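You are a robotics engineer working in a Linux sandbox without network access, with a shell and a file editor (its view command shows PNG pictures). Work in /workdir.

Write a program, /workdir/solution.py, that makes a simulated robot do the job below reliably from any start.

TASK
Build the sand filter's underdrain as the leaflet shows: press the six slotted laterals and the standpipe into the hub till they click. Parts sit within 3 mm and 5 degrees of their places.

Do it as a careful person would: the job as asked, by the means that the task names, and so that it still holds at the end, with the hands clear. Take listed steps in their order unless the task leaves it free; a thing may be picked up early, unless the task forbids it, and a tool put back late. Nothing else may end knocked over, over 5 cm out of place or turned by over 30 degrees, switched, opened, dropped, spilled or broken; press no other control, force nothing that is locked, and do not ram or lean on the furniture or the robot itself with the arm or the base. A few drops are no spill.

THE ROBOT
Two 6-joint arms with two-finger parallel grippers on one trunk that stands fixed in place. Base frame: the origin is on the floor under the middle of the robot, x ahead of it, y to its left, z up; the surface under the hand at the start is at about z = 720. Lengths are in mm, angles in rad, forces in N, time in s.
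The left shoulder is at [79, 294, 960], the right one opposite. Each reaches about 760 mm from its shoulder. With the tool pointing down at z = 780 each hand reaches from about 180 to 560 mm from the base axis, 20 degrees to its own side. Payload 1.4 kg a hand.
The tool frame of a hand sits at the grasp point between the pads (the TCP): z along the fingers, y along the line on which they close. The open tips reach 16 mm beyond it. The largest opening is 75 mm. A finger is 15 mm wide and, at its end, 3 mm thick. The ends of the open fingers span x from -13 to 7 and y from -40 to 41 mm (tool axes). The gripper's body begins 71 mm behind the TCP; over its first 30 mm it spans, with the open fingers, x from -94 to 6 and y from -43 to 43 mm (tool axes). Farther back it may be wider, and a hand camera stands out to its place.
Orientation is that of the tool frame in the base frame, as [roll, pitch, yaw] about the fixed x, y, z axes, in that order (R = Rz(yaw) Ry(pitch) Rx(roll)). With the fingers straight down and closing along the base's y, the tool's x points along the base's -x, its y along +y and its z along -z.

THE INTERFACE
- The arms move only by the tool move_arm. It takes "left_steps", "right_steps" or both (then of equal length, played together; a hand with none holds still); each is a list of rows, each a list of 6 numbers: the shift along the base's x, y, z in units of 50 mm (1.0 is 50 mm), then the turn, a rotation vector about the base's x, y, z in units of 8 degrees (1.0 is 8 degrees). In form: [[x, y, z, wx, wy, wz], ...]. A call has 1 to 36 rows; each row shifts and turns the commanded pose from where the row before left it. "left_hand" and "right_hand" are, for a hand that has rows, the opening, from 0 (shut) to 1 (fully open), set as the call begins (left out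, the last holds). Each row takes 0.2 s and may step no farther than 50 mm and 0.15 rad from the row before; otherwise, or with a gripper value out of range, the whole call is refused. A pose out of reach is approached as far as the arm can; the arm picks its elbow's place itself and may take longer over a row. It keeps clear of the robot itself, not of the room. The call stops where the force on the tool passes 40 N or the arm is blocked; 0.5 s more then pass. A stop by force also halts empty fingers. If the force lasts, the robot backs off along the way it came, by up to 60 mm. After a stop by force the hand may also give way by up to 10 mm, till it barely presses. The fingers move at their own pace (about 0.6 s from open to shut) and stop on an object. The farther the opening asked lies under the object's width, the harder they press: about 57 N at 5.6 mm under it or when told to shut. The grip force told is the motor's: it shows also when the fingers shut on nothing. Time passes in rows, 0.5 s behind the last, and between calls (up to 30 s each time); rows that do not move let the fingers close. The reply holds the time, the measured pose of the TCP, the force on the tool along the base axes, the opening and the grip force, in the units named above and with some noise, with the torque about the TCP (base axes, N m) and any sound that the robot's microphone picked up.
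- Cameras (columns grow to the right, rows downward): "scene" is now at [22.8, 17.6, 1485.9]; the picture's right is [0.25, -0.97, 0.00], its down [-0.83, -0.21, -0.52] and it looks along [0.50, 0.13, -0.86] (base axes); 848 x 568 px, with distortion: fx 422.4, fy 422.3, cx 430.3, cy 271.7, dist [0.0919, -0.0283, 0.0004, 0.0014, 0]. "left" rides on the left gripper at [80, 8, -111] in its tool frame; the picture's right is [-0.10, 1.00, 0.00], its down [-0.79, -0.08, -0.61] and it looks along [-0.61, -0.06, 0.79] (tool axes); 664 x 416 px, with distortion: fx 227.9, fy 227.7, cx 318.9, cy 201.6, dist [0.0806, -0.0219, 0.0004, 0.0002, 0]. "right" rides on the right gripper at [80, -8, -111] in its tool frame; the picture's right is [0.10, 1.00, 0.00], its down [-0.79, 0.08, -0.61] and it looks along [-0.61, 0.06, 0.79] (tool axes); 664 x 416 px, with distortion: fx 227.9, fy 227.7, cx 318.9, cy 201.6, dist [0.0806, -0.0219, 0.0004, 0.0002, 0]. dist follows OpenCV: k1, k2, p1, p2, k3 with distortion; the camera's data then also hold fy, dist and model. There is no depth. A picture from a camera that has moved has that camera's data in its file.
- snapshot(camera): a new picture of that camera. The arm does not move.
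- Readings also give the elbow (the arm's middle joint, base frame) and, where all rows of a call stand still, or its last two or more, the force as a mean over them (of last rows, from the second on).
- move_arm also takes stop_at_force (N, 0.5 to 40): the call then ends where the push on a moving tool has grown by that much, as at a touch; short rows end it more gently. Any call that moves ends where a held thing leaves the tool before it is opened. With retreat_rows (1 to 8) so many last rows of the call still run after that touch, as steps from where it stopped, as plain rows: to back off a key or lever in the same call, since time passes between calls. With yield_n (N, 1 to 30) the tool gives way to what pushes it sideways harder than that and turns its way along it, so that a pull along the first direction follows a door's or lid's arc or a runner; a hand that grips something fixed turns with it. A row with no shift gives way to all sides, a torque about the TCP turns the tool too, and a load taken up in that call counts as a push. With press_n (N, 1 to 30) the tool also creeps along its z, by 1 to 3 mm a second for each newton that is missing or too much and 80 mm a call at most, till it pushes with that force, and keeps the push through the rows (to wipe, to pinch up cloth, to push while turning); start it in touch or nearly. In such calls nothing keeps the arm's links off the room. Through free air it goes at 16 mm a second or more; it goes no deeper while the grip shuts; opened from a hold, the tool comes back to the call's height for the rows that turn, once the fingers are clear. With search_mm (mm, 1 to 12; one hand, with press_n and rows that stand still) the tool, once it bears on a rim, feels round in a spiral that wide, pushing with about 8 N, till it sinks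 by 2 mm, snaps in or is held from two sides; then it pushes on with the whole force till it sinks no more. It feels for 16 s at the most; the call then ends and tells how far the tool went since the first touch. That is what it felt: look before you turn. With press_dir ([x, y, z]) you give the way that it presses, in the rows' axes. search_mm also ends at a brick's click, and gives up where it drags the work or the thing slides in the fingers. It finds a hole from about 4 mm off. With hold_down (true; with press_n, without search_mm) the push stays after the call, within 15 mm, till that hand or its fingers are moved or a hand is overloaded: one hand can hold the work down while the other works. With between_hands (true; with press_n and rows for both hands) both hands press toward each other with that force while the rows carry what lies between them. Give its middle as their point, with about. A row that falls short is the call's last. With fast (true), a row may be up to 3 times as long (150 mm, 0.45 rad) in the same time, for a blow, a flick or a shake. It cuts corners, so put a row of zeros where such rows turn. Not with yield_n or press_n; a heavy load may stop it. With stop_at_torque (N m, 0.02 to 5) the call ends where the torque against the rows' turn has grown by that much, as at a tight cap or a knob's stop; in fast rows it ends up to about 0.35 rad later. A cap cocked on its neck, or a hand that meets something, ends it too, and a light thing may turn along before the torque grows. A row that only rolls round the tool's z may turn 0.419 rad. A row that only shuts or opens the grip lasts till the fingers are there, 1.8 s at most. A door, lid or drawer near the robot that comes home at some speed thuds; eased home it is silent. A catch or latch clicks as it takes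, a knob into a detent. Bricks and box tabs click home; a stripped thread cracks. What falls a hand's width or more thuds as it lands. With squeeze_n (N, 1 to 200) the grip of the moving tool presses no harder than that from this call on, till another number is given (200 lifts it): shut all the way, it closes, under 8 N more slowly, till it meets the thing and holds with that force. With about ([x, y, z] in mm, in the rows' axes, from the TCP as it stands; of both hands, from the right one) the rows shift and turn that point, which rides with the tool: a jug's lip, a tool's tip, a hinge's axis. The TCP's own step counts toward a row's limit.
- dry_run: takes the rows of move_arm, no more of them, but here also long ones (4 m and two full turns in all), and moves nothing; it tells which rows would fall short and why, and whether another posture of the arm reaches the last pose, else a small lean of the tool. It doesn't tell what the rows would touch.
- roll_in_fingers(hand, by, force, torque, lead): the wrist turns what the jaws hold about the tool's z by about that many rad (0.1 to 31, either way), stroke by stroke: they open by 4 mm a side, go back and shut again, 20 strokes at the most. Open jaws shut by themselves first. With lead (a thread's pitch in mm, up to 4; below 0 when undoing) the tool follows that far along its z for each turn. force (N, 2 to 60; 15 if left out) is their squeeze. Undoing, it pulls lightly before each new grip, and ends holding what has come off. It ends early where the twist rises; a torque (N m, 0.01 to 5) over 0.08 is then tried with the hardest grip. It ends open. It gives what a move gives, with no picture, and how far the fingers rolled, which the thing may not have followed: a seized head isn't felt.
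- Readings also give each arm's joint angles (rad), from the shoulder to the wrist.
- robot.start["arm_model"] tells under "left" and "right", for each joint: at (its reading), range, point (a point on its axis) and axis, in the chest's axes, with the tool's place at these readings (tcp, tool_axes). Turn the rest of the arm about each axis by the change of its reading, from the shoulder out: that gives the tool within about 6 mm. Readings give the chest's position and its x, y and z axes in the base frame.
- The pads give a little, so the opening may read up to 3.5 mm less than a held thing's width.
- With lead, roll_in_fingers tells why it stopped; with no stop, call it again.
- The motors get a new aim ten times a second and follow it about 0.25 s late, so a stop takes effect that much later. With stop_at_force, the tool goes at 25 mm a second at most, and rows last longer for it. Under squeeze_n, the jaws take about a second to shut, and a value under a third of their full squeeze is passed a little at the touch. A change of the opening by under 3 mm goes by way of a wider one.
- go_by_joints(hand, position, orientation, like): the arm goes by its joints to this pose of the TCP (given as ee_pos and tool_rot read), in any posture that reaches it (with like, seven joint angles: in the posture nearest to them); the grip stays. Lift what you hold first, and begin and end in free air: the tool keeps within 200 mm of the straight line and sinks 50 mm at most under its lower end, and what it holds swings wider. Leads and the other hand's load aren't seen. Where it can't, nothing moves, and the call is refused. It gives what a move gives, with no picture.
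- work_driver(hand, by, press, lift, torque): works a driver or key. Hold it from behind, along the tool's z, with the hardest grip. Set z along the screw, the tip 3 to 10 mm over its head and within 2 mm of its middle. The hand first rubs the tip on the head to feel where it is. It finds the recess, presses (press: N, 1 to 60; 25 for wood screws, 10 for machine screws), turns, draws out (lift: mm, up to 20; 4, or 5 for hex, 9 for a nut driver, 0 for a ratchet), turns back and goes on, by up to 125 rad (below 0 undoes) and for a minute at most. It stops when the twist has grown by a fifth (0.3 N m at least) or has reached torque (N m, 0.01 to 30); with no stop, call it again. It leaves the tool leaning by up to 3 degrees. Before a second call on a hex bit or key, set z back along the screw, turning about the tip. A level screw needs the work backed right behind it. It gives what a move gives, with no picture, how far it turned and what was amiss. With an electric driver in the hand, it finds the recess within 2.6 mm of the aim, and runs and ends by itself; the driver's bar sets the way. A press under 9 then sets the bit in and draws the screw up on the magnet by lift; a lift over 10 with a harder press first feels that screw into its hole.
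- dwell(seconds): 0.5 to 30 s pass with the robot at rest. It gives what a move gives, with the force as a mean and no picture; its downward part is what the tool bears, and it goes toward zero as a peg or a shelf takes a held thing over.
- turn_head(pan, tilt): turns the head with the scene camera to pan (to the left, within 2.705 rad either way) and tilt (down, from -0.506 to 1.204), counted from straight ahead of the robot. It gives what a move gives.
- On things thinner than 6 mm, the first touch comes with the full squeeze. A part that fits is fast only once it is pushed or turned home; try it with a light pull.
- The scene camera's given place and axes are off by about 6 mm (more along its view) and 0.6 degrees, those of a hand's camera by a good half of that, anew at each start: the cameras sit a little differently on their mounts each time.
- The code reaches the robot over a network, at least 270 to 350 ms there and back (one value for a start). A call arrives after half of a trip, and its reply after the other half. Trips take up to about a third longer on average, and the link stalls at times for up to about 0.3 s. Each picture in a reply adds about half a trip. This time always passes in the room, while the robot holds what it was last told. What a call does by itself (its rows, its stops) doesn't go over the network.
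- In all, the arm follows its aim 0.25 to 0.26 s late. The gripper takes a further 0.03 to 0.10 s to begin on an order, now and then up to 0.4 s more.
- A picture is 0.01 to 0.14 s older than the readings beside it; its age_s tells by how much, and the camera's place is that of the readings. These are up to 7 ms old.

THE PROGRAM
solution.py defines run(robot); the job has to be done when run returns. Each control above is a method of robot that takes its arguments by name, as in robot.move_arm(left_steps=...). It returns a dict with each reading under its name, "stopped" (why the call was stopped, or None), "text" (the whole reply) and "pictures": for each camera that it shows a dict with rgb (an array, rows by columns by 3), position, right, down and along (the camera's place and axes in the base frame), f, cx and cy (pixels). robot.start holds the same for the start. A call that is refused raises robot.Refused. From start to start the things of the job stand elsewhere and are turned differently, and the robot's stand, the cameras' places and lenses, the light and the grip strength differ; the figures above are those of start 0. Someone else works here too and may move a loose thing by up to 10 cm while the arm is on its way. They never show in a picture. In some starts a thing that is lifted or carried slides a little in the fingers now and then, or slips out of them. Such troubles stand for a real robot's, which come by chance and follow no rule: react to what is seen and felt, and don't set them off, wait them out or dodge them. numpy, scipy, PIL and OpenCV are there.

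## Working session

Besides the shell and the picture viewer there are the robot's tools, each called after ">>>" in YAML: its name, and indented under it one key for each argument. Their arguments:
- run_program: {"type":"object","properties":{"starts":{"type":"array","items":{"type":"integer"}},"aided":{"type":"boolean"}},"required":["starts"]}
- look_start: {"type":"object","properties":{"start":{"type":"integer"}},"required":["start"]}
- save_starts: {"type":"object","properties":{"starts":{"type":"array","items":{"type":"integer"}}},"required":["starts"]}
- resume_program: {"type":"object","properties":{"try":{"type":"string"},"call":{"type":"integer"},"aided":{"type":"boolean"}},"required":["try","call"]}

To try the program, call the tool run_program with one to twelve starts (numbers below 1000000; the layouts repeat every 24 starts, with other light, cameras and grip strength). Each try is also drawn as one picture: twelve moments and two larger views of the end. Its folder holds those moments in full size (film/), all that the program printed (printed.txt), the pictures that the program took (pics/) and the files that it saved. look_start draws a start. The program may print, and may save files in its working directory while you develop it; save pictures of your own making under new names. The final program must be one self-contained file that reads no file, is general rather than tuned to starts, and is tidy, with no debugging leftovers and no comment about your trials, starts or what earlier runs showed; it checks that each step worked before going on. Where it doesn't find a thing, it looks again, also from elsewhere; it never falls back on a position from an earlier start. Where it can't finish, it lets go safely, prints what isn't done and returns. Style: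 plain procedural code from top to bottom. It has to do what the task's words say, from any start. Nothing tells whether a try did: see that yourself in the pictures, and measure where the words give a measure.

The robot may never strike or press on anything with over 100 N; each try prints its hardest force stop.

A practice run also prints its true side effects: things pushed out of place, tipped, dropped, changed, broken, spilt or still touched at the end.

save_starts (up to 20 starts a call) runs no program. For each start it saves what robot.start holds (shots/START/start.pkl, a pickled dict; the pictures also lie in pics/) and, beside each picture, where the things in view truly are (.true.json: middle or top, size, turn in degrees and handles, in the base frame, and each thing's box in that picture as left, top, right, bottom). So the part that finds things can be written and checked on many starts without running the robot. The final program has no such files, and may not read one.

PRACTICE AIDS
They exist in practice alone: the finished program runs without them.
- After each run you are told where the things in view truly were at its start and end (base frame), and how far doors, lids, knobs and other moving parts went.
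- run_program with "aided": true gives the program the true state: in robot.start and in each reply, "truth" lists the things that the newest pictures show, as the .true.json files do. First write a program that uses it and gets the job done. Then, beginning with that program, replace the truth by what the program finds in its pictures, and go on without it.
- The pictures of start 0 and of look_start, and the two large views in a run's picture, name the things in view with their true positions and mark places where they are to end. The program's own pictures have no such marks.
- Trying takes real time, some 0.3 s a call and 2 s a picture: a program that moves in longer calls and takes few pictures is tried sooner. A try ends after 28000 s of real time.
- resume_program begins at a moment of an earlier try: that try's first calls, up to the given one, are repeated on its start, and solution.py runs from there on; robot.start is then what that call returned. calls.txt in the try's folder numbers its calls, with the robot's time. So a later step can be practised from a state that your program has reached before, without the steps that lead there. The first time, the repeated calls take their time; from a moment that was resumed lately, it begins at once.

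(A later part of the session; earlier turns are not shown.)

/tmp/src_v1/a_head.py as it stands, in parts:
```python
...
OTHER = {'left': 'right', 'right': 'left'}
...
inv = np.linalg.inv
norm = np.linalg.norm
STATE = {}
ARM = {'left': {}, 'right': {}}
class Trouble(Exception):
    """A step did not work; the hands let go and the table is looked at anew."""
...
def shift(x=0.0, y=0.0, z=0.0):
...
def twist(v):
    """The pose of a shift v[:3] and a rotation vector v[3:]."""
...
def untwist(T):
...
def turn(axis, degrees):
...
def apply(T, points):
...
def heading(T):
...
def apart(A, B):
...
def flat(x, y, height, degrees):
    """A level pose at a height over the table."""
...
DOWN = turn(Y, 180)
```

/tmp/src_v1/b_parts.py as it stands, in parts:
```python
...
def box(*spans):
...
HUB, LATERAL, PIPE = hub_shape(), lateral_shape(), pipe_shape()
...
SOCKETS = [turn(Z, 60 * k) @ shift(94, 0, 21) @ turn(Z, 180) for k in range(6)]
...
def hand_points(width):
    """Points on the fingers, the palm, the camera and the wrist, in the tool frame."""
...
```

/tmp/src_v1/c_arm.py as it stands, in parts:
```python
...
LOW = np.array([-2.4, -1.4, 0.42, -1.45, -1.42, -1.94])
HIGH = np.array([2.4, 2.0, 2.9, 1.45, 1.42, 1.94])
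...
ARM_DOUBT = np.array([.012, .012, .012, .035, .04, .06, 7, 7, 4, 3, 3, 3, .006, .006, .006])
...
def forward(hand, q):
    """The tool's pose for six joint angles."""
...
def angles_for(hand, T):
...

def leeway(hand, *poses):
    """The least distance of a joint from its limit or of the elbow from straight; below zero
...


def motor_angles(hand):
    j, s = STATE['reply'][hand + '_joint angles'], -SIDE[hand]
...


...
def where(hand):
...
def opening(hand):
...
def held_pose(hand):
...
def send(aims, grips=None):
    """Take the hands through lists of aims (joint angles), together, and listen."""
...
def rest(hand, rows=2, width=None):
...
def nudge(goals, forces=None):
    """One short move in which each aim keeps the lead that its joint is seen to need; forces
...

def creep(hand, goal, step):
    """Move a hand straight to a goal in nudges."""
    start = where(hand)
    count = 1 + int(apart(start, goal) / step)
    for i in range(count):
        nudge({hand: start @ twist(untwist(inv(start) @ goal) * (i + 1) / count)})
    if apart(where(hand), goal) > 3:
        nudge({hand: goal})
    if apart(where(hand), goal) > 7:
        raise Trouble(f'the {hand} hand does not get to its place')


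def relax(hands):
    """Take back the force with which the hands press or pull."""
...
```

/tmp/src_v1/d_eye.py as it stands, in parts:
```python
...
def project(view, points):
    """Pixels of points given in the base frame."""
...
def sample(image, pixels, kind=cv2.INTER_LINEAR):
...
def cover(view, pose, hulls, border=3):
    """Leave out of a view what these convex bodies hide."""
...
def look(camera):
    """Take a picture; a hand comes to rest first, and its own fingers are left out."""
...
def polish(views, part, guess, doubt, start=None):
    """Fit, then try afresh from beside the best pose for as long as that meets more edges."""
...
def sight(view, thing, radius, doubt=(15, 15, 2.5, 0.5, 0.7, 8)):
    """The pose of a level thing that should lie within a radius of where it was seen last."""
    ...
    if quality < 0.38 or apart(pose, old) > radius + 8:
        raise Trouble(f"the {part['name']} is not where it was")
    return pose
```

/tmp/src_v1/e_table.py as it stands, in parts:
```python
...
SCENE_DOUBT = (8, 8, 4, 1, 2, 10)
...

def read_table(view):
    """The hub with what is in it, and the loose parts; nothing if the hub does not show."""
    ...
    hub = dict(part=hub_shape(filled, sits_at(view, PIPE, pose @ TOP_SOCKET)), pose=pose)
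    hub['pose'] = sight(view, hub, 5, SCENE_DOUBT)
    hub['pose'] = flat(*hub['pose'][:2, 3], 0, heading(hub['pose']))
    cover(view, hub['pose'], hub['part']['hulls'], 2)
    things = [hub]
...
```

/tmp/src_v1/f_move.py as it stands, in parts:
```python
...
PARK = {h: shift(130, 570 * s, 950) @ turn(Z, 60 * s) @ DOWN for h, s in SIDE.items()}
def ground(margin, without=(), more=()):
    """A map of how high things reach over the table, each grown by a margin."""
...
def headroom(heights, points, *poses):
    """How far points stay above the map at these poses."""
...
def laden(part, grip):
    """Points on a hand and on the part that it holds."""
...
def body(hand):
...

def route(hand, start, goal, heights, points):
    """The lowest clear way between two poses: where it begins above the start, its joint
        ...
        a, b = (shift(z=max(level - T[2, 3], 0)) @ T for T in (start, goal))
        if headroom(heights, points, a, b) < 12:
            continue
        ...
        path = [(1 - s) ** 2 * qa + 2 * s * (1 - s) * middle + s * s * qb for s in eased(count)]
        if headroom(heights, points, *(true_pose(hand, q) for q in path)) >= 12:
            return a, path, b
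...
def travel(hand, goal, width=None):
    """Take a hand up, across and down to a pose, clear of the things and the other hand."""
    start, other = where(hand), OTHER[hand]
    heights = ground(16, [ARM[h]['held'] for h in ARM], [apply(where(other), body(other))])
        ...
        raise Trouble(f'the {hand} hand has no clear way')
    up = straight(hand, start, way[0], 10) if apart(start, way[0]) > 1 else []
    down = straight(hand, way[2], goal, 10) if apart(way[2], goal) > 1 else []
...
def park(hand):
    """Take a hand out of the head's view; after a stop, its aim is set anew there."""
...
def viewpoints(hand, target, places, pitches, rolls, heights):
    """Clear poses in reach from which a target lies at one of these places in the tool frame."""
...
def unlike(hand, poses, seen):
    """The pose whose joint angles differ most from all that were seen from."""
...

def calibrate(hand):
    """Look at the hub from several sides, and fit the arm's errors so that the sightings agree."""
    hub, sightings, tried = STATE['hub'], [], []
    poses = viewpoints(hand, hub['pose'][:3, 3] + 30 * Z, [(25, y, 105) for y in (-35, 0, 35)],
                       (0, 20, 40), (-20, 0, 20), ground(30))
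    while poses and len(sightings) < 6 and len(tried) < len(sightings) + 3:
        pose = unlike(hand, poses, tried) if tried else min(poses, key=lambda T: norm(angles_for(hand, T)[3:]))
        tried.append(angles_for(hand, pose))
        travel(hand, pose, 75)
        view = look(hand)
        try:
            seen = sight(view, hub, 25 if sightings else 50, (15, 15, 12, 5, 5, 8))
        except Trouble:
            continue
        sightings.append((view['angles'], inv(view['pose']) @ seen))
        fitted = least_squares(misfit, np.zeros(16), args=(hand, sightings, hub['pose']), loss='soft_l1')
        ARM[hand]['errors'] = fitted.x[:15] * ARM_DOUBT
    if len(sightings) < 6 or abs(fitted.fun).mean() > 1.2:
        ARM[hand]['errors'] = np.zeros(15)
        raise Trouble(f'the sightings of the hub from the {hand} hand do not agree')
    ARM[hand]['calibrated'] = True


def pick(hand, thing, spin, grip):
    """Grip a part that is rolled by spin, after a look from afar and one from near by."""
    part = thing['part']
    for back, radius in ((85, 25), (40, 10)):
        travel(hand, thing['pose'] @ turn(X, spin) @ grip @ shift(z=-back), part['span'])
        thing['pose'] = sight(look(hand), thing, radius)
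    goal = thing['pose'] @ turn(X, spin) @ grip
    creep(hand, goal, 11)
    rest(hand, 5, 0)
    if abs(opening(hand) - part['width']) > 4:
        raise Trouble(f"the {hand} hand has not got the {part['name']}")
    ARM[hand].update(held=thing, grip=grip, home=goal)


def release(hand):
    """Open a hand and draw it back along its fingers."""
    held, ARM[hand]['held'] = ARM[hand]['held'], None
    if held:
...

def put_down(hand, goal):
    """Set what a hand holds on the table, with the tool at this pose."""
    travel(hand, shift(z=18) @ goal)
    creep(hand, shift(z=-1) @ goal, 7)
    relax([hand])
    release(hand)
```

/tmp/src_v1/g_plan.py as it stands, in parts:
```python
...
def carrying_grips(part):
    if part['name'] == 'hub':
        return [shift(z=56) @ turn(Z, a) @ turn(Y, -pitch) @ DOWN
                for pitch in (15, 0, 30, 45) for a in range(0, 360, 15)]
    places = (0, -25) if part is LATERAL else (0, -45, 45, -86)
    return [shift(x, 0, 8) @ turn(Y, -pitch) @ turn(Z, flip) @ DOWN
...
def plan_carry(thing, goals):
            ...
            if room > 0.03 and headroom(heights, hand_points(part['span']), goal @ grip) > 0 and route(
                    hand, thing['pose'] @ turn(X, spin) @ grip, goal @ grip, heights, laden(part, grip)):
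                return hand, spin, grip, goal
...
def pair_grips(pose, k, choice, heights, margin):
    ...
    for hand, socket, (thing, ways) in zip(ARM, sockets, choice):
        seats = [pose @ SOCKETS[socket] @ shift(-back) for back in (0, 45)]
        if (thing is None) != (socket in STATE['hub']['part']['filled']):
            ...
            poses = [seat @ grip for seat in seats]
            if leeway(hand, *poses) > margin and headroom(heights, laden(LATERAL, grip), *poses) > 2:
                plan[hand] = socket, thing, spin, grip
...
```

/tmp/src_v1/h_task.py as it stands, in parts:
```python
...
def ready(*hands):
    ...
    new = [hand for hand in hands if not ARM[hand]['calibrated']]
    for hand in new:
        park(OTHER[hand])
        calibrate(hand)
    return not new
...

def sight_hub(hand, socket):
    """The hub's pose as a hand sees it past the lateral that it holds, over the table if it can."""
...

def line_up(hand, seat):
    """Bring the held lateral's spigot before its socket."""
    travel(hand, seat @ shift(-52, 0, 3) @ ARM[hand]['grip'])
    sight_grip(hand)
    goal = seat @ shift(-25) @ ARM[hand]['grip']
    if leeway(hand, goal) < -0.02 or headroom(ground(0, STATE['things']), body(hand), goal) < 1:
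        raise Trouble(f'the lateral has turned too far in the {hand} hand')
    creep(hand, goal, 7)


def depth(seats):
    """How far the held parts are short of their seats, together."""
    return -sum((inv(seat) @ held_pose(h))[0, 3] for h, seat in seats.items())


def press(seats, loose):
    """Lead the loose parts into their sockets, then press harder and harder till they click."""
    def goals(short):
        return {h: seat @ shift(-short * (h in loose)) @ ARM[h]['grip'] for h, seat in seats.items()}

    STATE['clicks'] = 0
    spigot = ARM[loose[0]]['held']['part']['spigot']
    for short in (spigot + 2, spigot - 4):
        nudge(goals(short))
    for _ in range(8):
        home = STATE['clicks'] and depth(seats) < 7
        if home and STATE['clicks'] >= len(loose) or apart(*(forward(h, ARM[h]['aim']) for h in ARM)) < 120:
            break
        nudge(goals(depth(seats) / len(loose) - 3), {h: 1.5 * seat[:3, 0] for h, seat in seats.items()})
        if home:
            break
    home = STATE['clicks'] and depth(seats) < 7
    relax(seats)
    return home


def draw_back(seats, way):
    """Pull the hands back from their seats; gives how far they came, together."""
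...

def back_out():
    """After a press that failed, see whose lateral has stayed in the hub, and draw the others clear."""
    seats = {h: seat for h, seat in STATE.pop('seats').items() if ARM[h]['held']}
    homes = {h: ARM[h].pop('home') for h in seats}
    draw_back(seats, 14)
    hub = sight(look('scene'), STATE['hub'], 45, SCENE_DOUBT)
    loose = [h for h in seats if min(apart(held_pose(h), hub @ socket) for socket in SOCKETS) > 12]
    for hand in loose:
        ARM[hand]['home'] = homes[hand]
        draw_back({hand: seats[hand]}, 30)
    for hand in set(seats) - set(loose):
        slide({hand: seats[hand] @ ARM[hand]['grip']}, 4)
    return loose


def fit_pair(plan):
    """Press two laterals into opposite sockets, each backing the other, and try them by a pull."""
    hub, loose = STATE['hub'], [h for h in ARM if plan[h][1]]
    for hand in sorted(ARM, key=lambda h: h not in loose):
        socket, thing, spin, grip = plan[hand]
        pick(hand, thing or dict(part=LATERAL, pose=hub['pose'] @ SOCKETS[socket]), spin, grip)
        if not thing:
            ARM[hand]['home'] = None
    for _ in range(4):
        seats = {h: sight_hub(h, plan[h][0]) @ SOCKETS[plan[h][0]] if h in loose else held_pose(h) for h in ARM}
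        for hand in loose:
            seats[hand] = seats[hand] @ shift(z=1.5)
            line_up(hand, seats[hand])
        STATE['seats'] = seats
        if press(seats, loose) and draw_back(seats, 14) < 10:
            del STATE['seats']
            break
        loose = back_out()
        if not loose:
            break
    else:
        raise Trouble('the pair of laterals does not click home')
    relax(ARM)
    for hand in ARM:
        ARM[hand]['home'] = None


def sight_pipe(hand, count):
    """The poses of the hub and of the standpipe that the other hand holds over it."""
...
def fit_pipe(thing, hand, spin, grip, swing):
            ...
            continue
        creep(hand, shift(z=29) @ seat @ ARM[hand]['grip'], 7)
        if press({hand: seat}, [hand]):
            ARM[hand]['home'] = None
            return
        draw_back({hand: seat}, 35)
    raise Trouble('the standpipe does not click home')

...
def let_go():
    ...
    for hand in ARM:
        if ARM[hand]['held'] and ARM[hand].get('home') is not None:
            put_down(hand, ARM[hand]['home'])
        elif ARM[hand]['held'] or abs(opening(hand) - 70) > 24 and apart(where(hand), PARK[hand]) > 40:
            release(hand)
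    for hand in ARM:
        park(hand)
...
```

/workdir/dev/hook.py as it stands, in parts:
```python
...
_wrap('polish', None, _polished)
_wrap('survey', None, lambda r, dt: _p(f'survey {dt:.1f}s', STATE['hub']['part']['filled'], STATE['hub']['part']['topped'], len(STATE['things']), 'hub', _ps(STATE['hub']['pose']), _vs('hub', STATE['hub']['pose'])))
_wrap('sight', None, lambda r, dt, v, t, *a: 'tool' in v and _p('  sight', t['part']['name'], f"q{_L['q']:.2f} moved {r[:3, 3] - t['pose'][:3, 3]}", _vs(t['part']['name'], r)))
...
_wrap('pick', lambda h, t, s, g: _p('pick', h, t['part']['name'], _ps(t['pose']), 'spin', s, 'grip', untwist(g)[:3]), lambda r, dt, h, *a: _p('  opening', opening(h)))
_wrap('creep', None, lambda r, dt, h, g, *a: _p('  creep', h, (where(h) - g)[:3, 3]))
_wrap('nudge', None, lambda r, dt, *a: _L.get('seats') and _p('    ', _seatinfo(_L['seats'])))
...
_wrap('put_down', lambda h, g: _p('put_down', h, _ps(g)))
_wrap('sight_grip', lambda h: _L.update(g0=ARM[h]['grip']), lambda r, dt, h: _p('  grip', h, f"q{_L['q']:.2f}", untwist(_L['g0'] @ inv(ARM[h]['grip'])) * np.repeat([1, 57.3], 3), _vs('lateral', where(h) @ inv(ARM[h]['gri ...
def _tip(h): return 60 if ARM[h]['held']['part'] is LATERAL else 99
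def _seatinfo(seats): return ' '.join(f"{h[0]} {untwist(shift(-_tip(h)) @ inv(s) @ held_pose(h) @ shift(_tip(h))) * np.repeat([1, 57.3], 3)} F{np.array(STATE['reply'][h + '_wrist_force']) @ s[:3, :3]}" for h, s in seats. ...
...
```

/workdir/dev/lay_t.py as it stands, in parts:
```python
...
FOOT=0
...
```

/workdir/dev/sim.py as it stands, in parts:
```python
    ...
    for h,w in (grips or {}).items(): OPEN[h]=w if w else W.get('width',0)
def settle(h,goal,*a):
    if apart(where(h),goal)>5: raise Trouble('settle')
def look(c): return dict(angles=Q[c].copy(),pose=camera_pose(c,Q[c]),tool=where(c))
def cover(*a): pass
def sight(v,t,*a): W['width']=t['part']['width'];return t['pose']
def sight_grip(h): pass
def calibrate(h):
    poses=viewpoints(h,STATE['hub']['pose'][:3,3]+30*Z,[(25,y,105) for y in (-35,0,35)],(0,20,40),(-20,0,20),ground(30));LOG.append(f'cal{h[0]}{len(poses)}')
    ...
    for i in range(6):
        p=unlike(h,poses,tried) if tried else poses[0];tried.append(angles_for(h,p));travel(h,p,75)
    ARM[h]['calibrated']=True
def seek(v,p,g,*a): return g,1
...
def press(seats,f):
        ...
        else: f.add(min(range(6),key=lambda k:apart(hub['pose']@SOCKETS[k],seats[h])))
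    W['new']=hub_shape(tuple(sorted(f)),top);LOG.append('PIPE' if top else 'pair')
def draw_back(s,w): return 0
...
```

```bash
cd /workdir/dev && cat > /tmp/e.py <<'EOF'
exec(open('/workdir/dev/edit.py').read())
swap('c_arm.py','def leeway','def motor_angles','''def leeway(hand, *poses, bend=LOW[2]):
    """The least distance of a joint from its limit, or of the elbow from its least bend; below
    zero where a pose is out of reach."""
    q = np.array([angles_for(hand, T) for T in poses])
    return min((q - LOW).min(), (HIGH - q).min(), 0.35 * (q[:, 2].min() - bend))


''')
swap('c_arm.py','def creep','def relax','''def creep(hand, goal, step):
    """Move a hand straight to a goal in nudges; tells whether it got there."""
    start = where(hand)
    count = 1 + int(apart(start, goal) / step)
    for i in range(count + 2):
        if i < count or apart(where(hand), goal) > 3:
            nudge({hand: start @ twist(untwist(inv(start) @ goal) * min((i + 1) / count, 1))})
    return apart(where(hand), goal) < 7


''')
sub('d_eye.py','''        raise Trouble(f"the {part['name']} is not where it was")
    return pose
''','''        raise Trouble(f"the {part['name']} is not where it was")
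    return pose


def sight_bore(view, seat):
    """How far across its axis a socket's dark bore lies from where this seat would have it."""
    mouth = seat @ shift(44)
    eye = apply(inv(mouth), view['pose'][:3, 3])
    face = box([0], range(-13, 14), range(-13, 14))
    face = face[norm(face, axis=1) < 13]
    floor = face - (face - eye) * LATERAL['spigot'] / eye[0]
    dark = (norm(face, axis=1) < 11) & (norm(floor[:, 1:], axis=1) < 10.3)
    shifts = box([0], np.arange(-12, 12.1, 0.25), np.arange(-7, 7.1, 0.5))
    pixels = project(view, apply(mouth, shifts[:, None] + face))
    light, free = np.log(sample(view['light'], pixels) + 10), sample(view['free'], pixels)
    rim, bore = ((light * free) @ part / (free @ part + 1e-6) for part in (~dark, dark))
    contrast = (rim - bore) * (free @ dark > 0.2 * dark.sum())
    if contrast.max() < 0.45:
        raise Trouble('the socket does not show before the lateral')
    return shifts[contrast.argmax()]
''')
sub('f_move.py','def route(hand, start, goal, heights, points):','def route(hand, start, goal, heights, points, gap):',
 'a, b) < 12:','a, b) < gap:','for q in path)) >= 12:','for q in path)) >= gap:')
swap('f_move.py','    start, other = where(hand), OTHER[hand]','    up = straight','''    start, other = where(hand), apply(where(OTHER[hand]), body(OTHER[hand]))
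    points = body(hand) if width is None else hand_points(width)
    for margin in (35, 18, 9, 0)[ARM[hand]['calibrated']:]:
        heights = ground(margin, [ARM[h]['held'] for h in ARM], [other])
        if way := route(hand, start, goal, heights, points, max(margin, 10)):
            break
    else:
        raise Trouble(f'the {hand} hand has no clear way')
''')
swap('f_move.py','def calibrate','def release','''def calibrate(hand):
    """Look at the hub from several sides, and fit the arm's errors so that the sightings agree."""
    hub, sightings, tried = STATE['hub'], [], []
    ARM[hand]['errors'] = np.zeros(15)
    poses = viewpoints(hand, hub['pose'][:3, 3] + 30 * Z, [(25, y, 105) for y in (-35, 0, 35)],
                       (0, 20, 40), (-20, 0, 20), ground(30))
    while len(sightings) < 6:
        poses = [T for T in poses if leeway(hand, T) > 0.08]
        if not poses or len(tried) > len(sightings) + 2:
            raise Trouble(f'the {hand} hand does not get to see the hub')
        pose = unlike(hand, poses, tried) if tried else min(poses, key=lambda T: norm(angles_for(hand, T)[3:]))
        tried.append(angles_for(hand, pose))
        travel(hand, pose, 75)
        view = look(hand)
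        try:
            seen = sight(view, hub, 25 if sightings else 50, (15, 15, 12, 5, 5, 8))
        except Trouble:
            continue
        sightings.append((view['angles'], inv(view['pose']) @ seen))
        fitted = least_squares(misfit, np.zeros(16), args=(hand, sightings, hub['pose']), loss='soft_l1')
        ARM[hand]['errors'] = fitted.x[:15] * ARM_DOUBT
    park(hand)
    if abs(fitted.fun).mean() > 1.2 or apart(level_hub(look('scene'), hub, 5), hub['pose']) > 3:
        raise Trouble(f'the sightings of the hub from the {hand} hand do not agree')
    ARM[hand]['calibrated'] = True


def pick(hand, thing, spin, grip):
    """Grip a part that is rolled by spin, after a look from afar and one from near by."""
    part = thing['part']
    for back, radius in ((85, 25), (40, 10)):
        travel(hand, thing['pose'] @ turn(X, spin) @ grip @ shift(z=-back), part['span'])
        thing['pose'] = sight(look(hand), thing, radius)
    goal = thing['pose'] @ turn(X, spin) @ grip
    if creep(hand, goal, 11):
        rest(hand, 5, 0)
    if abs(opening(hand) - part['width']) > 4:
        release(hand)
        raise Trouble(f"the {hand} hand has not got the {part['name']}")
    ARM[hand].update(held=thing, grip=grip, home=goal)


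''')
swap('f_move.py','def put_down',None,'''def put_down(hand, goal):
    """Lower what a hand holds toward this pose of the tool till it stands, and let it go."""
    travel(hand, shift(z=22) @ goal)
    for height in (16, 10, 4, -1):
        nudge({hand: shift(z=height) @ goal})
        if (where(hand) - goal)[2, 3] > height + 6:
            break
    relax([hand])
    release(hand)
''')
sub('e_table.py','''def read_table(view):''','''def level_hub(view, hub, radius):
    """The hub's pose on the table, within a radius of where it was seen last."""
    pose = sight(view, hub, radius, SCENE_DOUBT)
    return flat(*pose[:2, 3], 0, heading(pose))


def read_table(view):''','''    hub['pose'] = sight(view, hub, 5, SCENE_DOUBT)
    hub['pose'] = flat(*hub['pose'][:2, 3], 0, heading(hub['pose']))
''','''    hub['pose'] = level_hub(view, hub, 5)
''')
sub('g_plan.py','shift(z=56)','shift(z=58.5)','(0, -45, 45, -86)','(0, -45, 45, -86, 70)','heights, laden(part, grip)):','heights, laden(part, grip), 12):',
 'for back in (0, 45)]','for back in (0, 30, 65)]','if leeway(hand, *poses) > margin and','if leeway(hand, *poses, bend=0.55) > margin and')
swap('h_task.py','def sight_hub','def depth','''def line_up(hand, seat):
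    """See how the lateral sits in the fingers and where its socket is, and bring the spigot
    before it. Gives the seat as seen; its height is known as well from the table's."""
    travel(hand, seat @ shift(-65, 0, 3) @ ARM[hand]['grip'])
    view = look(hand)
    pose, quality = polish([view], LATERAL, view['tool'] @ inv(ARM[hand]['grip']), (10, 1.5, 4, 0.1, 5, 1.5))
    if quality < 0.45:
        raise Trouble(f'the lateral is not as it should be in the {hand} hand')
    ARM[hand]['grip'] = inv(pose) @ view['tool']
    view['free'][:] = 1
    cover(view, pose, LATERAL['hulls'], 2)
    seat = seat @ shift(*sight_bore(view, seat) * (0, 1, 0.5))
    goal = seat @ shift(-28, 0, 1.5) @ ARM[hand]['grip']
    if leeway(hand, goal) < -0.02 or headroom(ground(0, STATE['things']), body(hand), goal) < 1:
        raise Trouble(f'the lateral has turned too far in the {hand} hand')
    if not creep(hand, goal, 10):
        raise Trouble(f'the {hand} hand does not get to the socket')
    return seat


''')
swap('h_task.py','def press','def draw_back','''def press(seats, loose):
    """Lead the loose parts into their sockets, then press harder and harder till they click.
    Tells whether they went in."""
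    def goals(short):
        return {h: seat @ shift(-short * (h in loose)) @ ARM[h]['grip'] for h, seat in seats.items()}

    STATE['clicks'] = 0
    for gap in (7, 3, 0, -4):
        nudge(goals(ARM[loose[0]]['held']['part']['spigot'] + gap))
    for step in range(10):
        if STATE['clicks'] >= len(loose) or step > 4 and depth(seats) > 8:
            break
        if apart(*(forward(h, ARM[h]['aim']) for h in ARM)) < 120:
            break
        nudge(goals(depth(seats) / len(loose) - 3), {h: 1.5 * seat[:3, 0] for h, seat in seats.items()})
    relax(seats)
    return STATE['clicks'] >= len(loose) or depth(seats) < 7


''')
swap('h_task.py','def back_out','def sight_pipe','''def back_out():
    """After a press that failed, see whose lateral has stayed in the hub, and draw the others clear."""
    seats = {h: seat for h, seat in STATE.pop('seats').items() if ARM[h]['held']}
    homes = {h: ARM[h]['home'] for h in seats}
    for hand in seats:
        ARM[hand]['home'] = None
    draw_back(seats, 14)
    hub = level_hub(look('scene'), STATE['hub'], 45)
    loose = [h for h in seats if min(apart(held_pose(h), hub @ socket) for socket in SOCKETS) > 12]
    for hand in loose:
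        ARM[hand]['home'] = homes[hand]
        draw_back({hand: seats[hand]}, 30)
    for hand in set(seats) - set(loose):
        creep(hand, seats[hand] @ shift(z=-1) @ ARM[hand]['grip'], 10)
    STATE['hub']['pose'] = level_hub(look('scene'), STATE['hub'], 25)
    return loose


def fit_pair(plan):
    """Press two laterals into opposite sockets, each backing the other, and try them by a pull."""
    hub, loose = STATE['hub'], [h for h in ARM if plan[h][1]]
    for hand in sorted(ARM, key=lambda h: h not in loose):
        socket, thing, spin, grip = plan[hand]
        pick(hand, thing or dict(part=LATERAL, pose=hub['pose'] @ SOCKETS[socket]), spin, grip)
        if not thing:
            ARM[hand]['home'] = None
    for lift in (1.2, 2.5, 0, 1.5, 3.5, -1):
        STATE['seats'] = seats = {h: line_up(h, hub['pose'] @ SOCKETS[plan[h][0]]) @ shift(z=lift)
                                  if h in loose else held_pose(h) for h in ARM}
        if press(seats, loose) and draw_back(seats, 14) < 10:
            del STATE['seats']
            break
        if not (loose := back_out()):
            break
    else:
        raise Trouble('the pair of laterals does not click home')
    for hand in ARM:
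        ARM[hand]['home'] = None
    relax(ARM)


''')
sub('h_task.py','''    for hand in new:
        park(OTHER[hand])
        calibrate(hand)''','''    for hand in new:
        calibrate(hand)''','''        creep(hand, shift(z=29) @ seat @ ARM[hand]['grip'], 7)
        if press({hand: seat}, [hand]):
            ARM[hand]['home'] = None
            return
        draw_back({hand: seat}, 35)
''','''        creep(hand, shift(z=33) @ seat @ ARM[hand]['grip'], 7)
        ARM[hand]['home'], home = None, ARM[hand]['home']
        if press({hand: seat}, [hand]):
            return
        ARM[hand]['home'] = home
        draw_back({hand: seat}, 35)
''','''        if ARM[hand]['held'] and ARM[hand].get('home') is not None:
            put_down(hand, ARM[hand]['home'])
        elif ARM[hand]['held'] or abs(opening(hand) - 70) > 24 and apart(where(hand), PARK[hand]) > 40:
            release(hand)
''','''        ARM[hand]['home'], home = None, ARM[hand]['home']
        if ARM[hand]['held'] and home is not None:
            put_down(hand, home)
        elif ARM[hand]['held']:
            release(hand)
''')
EOF
python /tmp/e.py && python - <<'EOF'
import re
s=open('/workdir/dev/hook.py').read()
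a=s.index("_wrap('sight_grip'");b=s.index("def _tip")
s=s[:a]+'''_wrap('line_up', lambda h, s: _L.update(g0=ARM[h]['grip']), lambda r, dt, h, s: _p('  line_up', h, f"q{_L['q']:.2f}", untwist(_L['g0'] @ inv(ARM[h]['grip'])) * np.repeat([1, 57.3], 3), 'bore', (inv(s) @ r)[1:3, 3]))
'''+s[b:]
s=s.replace("_p('  creep', h, (where(h) - g)[:3, 3])","_p('  creep', h, r, (where(h) - g)[:3, 3])")
s=s.replace("_vs('hub', STATE['hub']['pose'])))","_vs('hub', STATE['hub']['pose']), f\"q{_L['q']:.2f}\"))")
open('/workdir/dev/hook.py','w').write(s)
s=open('/workdir/dev/sim.py').read()
s=s.replace("""def settle(h,goal,*a):
    if apart(where(h),goal)>5: raise Trouble('settle')
""","""def nudge(goals,f=None): send({h:[np.clip(angles_for(h,g),LOW-.05,HIGH+.05)] for h,g in goals.items()})
def sight_bore(v,s): return np.zeros(3)
""").replace("tool=where(c))","tool=where(c),free=np.ones(1))").replace("def sight_grip(h): pass\n","")
s=s.replace("LOG.append('PIPE' if top else 'pair')","LOG.append(('PIPE' if top else 'pair')+'%.1f'%min(Q[h][2] for h in seats));return True")
s=s.replace("travel(h,p,75)\n    ARM","travel(h,p,75)\n    park(h);ARM")
open('/workdir/dev/sim.py','w').write(s)
EOF
cd /workdir && ./build.sh hook && cd dev && bash simall.sh "list(range(24))"
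```

```text
1283 lines
0  5 1641 call168 hub>420,60 calr140 pair1.6 hub>420,60 pair1.7 hub>420,60 pair1.7 r,-15,g0,210 PIPE1.9 [OK]
2  3 1557 call180 calr152 pair1.6 hub>400,40 pair1.9 hub>400,40 pair1.8 r,-45,g0,210 PIPE2.0 [OK]
4  32 1345 call207 calr55 pair0.7 hub>460,40 pair1.5 hub>460,40 pair1.5 [Trouble: there is no way to fit the standpipe] [Trouble: there is no way to fit the standpipe]
6  6 1643 call132 hub>480,40 calr118 pair1.4 hub>480,40 pair1.4 hub>480,40 pair1.4 r,-45,g0,0 PIPE2.1 [OK]
8  7 1629 call158 hub>420,100 calr124 pair1.6 hub>400,40 pair1.9 hub>400,40 pair1.8 r,-15,g0,30 PIPE2.0 [OK]
10  5 1655 call122 hub>460,80 calr104 pair1.4 hub>440,40 pair1.6 hub>440,40 pair1.6 r,-25,g3,220 PIPE1.7 [OK]
12  7 1618 call166 hub>420,120 calr103 pair1.5 hub>400,40 pair1.8 hub>400,40 pair1.8 r,-20,g0,0 PIPE2.3 [OK]
14  5 1644 call158 hub>440,40 calr138 pair1.6 hub>440,40 pair1.6 hub>440,40 pair1.6 r,-35,g0,210 PIPE2.0 [OK]
16  3 1553 call184 calr95 pair1.4 hub>420,40 pair1.7 hub>420,40 pair1.7 r,-15,g0,150 PIPE2.0 [OK]
18  4 1552 call203 calr138 pair1.2 hub>400,40 pair1.8 hub>400,40 pair1.8 r,-45,g0,210 PIPE2.0 [OK]
20  12 1600 call219 hub>400,80 calr138 pair1.7 hub>400,80 pair1.7 hub>400,40 pair1.8 r,-10,g0,210 PIPE2.0 [OK]
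22  4 1544 call184 calr168 pair1.8 hub>400,20 pair1.9 hub>400,20 pair1.9 r,-35,g0,30 PIPE2.1 [OK]
1  5 1559 call124 calr182 pair1.6 hub>400,20 pair1.9 hub>400,20 pair1.9 r,-40,g2,180 PIPE2.2 [OK]
3  21 1723 call124 hub>420,40 calr144 pair1.7 hub>400,40 pair1.8 hub>400,40 pair1.8 r,-10,g0,150 PIPE2.0 [OK]
5  6 1720 call207 hub>400,100 calr128 pair1.7 hub>400,40 pair1.8 hub>400,40 pair1.8 r,-5,g0,30 PIPE2.0 [OK]
7  3 1549 call203 calr126 pair1.6 hub>400,40 pair1.8 hub>400,40 pair1.8 r,-15,g0,210 PIPE2.0 [OK]
9  9 1627 call198 hub>460,140 calr75 pair1.0 hub>420,60 pair1.7 hub>400,40 pair1.8 r,20,g3,0 PIPE2.0 [OK]
11  10 1650 call154 hub>400,20 calr166 pair1.9 hub>400,20 pair1.9 hub>400,20 pair1.9 r,-20,g0,30 PIPE2.1 [OK]
13  3 1551 call164 calr138 pair1.6 hub>440,40 pair1.6 hub>440,40 pair1.6 r,-35,g0,90 PIPE2.0 [OK]
15  14 1661 call126 hub>400,40 calr158 pair1.6 hub>400,40 pair1.8 hub>400,40 pair1.8 r,-15,g0,0 PIPE2.3 [OK]
17  10 1658 call219 hub>420,40 calr146 pair1.5 hub>400,40 pair1.8 hub>360,60 pair2.0 r,0,g4,150 PIPE1.4 [OK]
19  4 1515 call150 calr71 pair1.0 hub>420,20 pair1.8 hub>420,20 pair1.8 r,-45,g2,90 PIPE2.2 [OK]
21  4 1569 call144 calr91 pair1.2 hub>400,40 pair1.8 hub>400,40 pair1.8 r,-5,g0,90 PIPE2.0 [OK]
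23  4 1546 call182 calr112 pair1.1 hub>400,40 pair1.8 hub>400,40 pair1.8 r,-15,g0,90 PIPE2.0 [OK]
```

```bash
cd /workdir/dev && cat > /tmp/t4.py <<'EOF'
__name__='x';exec(open('sim.py').read())
one(4)
p=[t for t in STATE['things'] if t['part'] is PIPE][0];_print(p['pose'][:3,3],heading(p['pose']))
H=ground(8,[p]);pts=hand_points(51)
for x in (-86,-45,0,45,70):
  best=[]
  for spin in range(-60,61,5):
    for pitch in (0,15,30,40):
      for flip in (0,180):
        g=shift(x,0,8)@turn(Y,-pitch)@turn(Z,flip)@DOWN
        P=[p['pose']@turn(X,spin)@g@shift(z=-b) for b in (0,40,85)]
        best.append((round(leeway('right',*P),3),round(headroom(H,pts,*P)),spin,pitch,flip,angles_for('right',P[0]).round(2)))
  best.sort(key=lambda b:-b[0]);_print(x,[b for b in best if b[1]>-2][:2],'\n   ',[b for b in best if abs(b[2])<=45][:1])
EOF
python /tmp/t4.py
```

```text
Traceback (most recent call last):
  File "/tmp/t4.py", line 1, in <module>
    __name__='x';exec(open('sim.py').read())
                 ~~~~^^^^^^^^^^^^^^^^^^^^^^^
  File "<string>", line 3, in <module>
ModuleNotFoundError: No module named 'lay_t'
```

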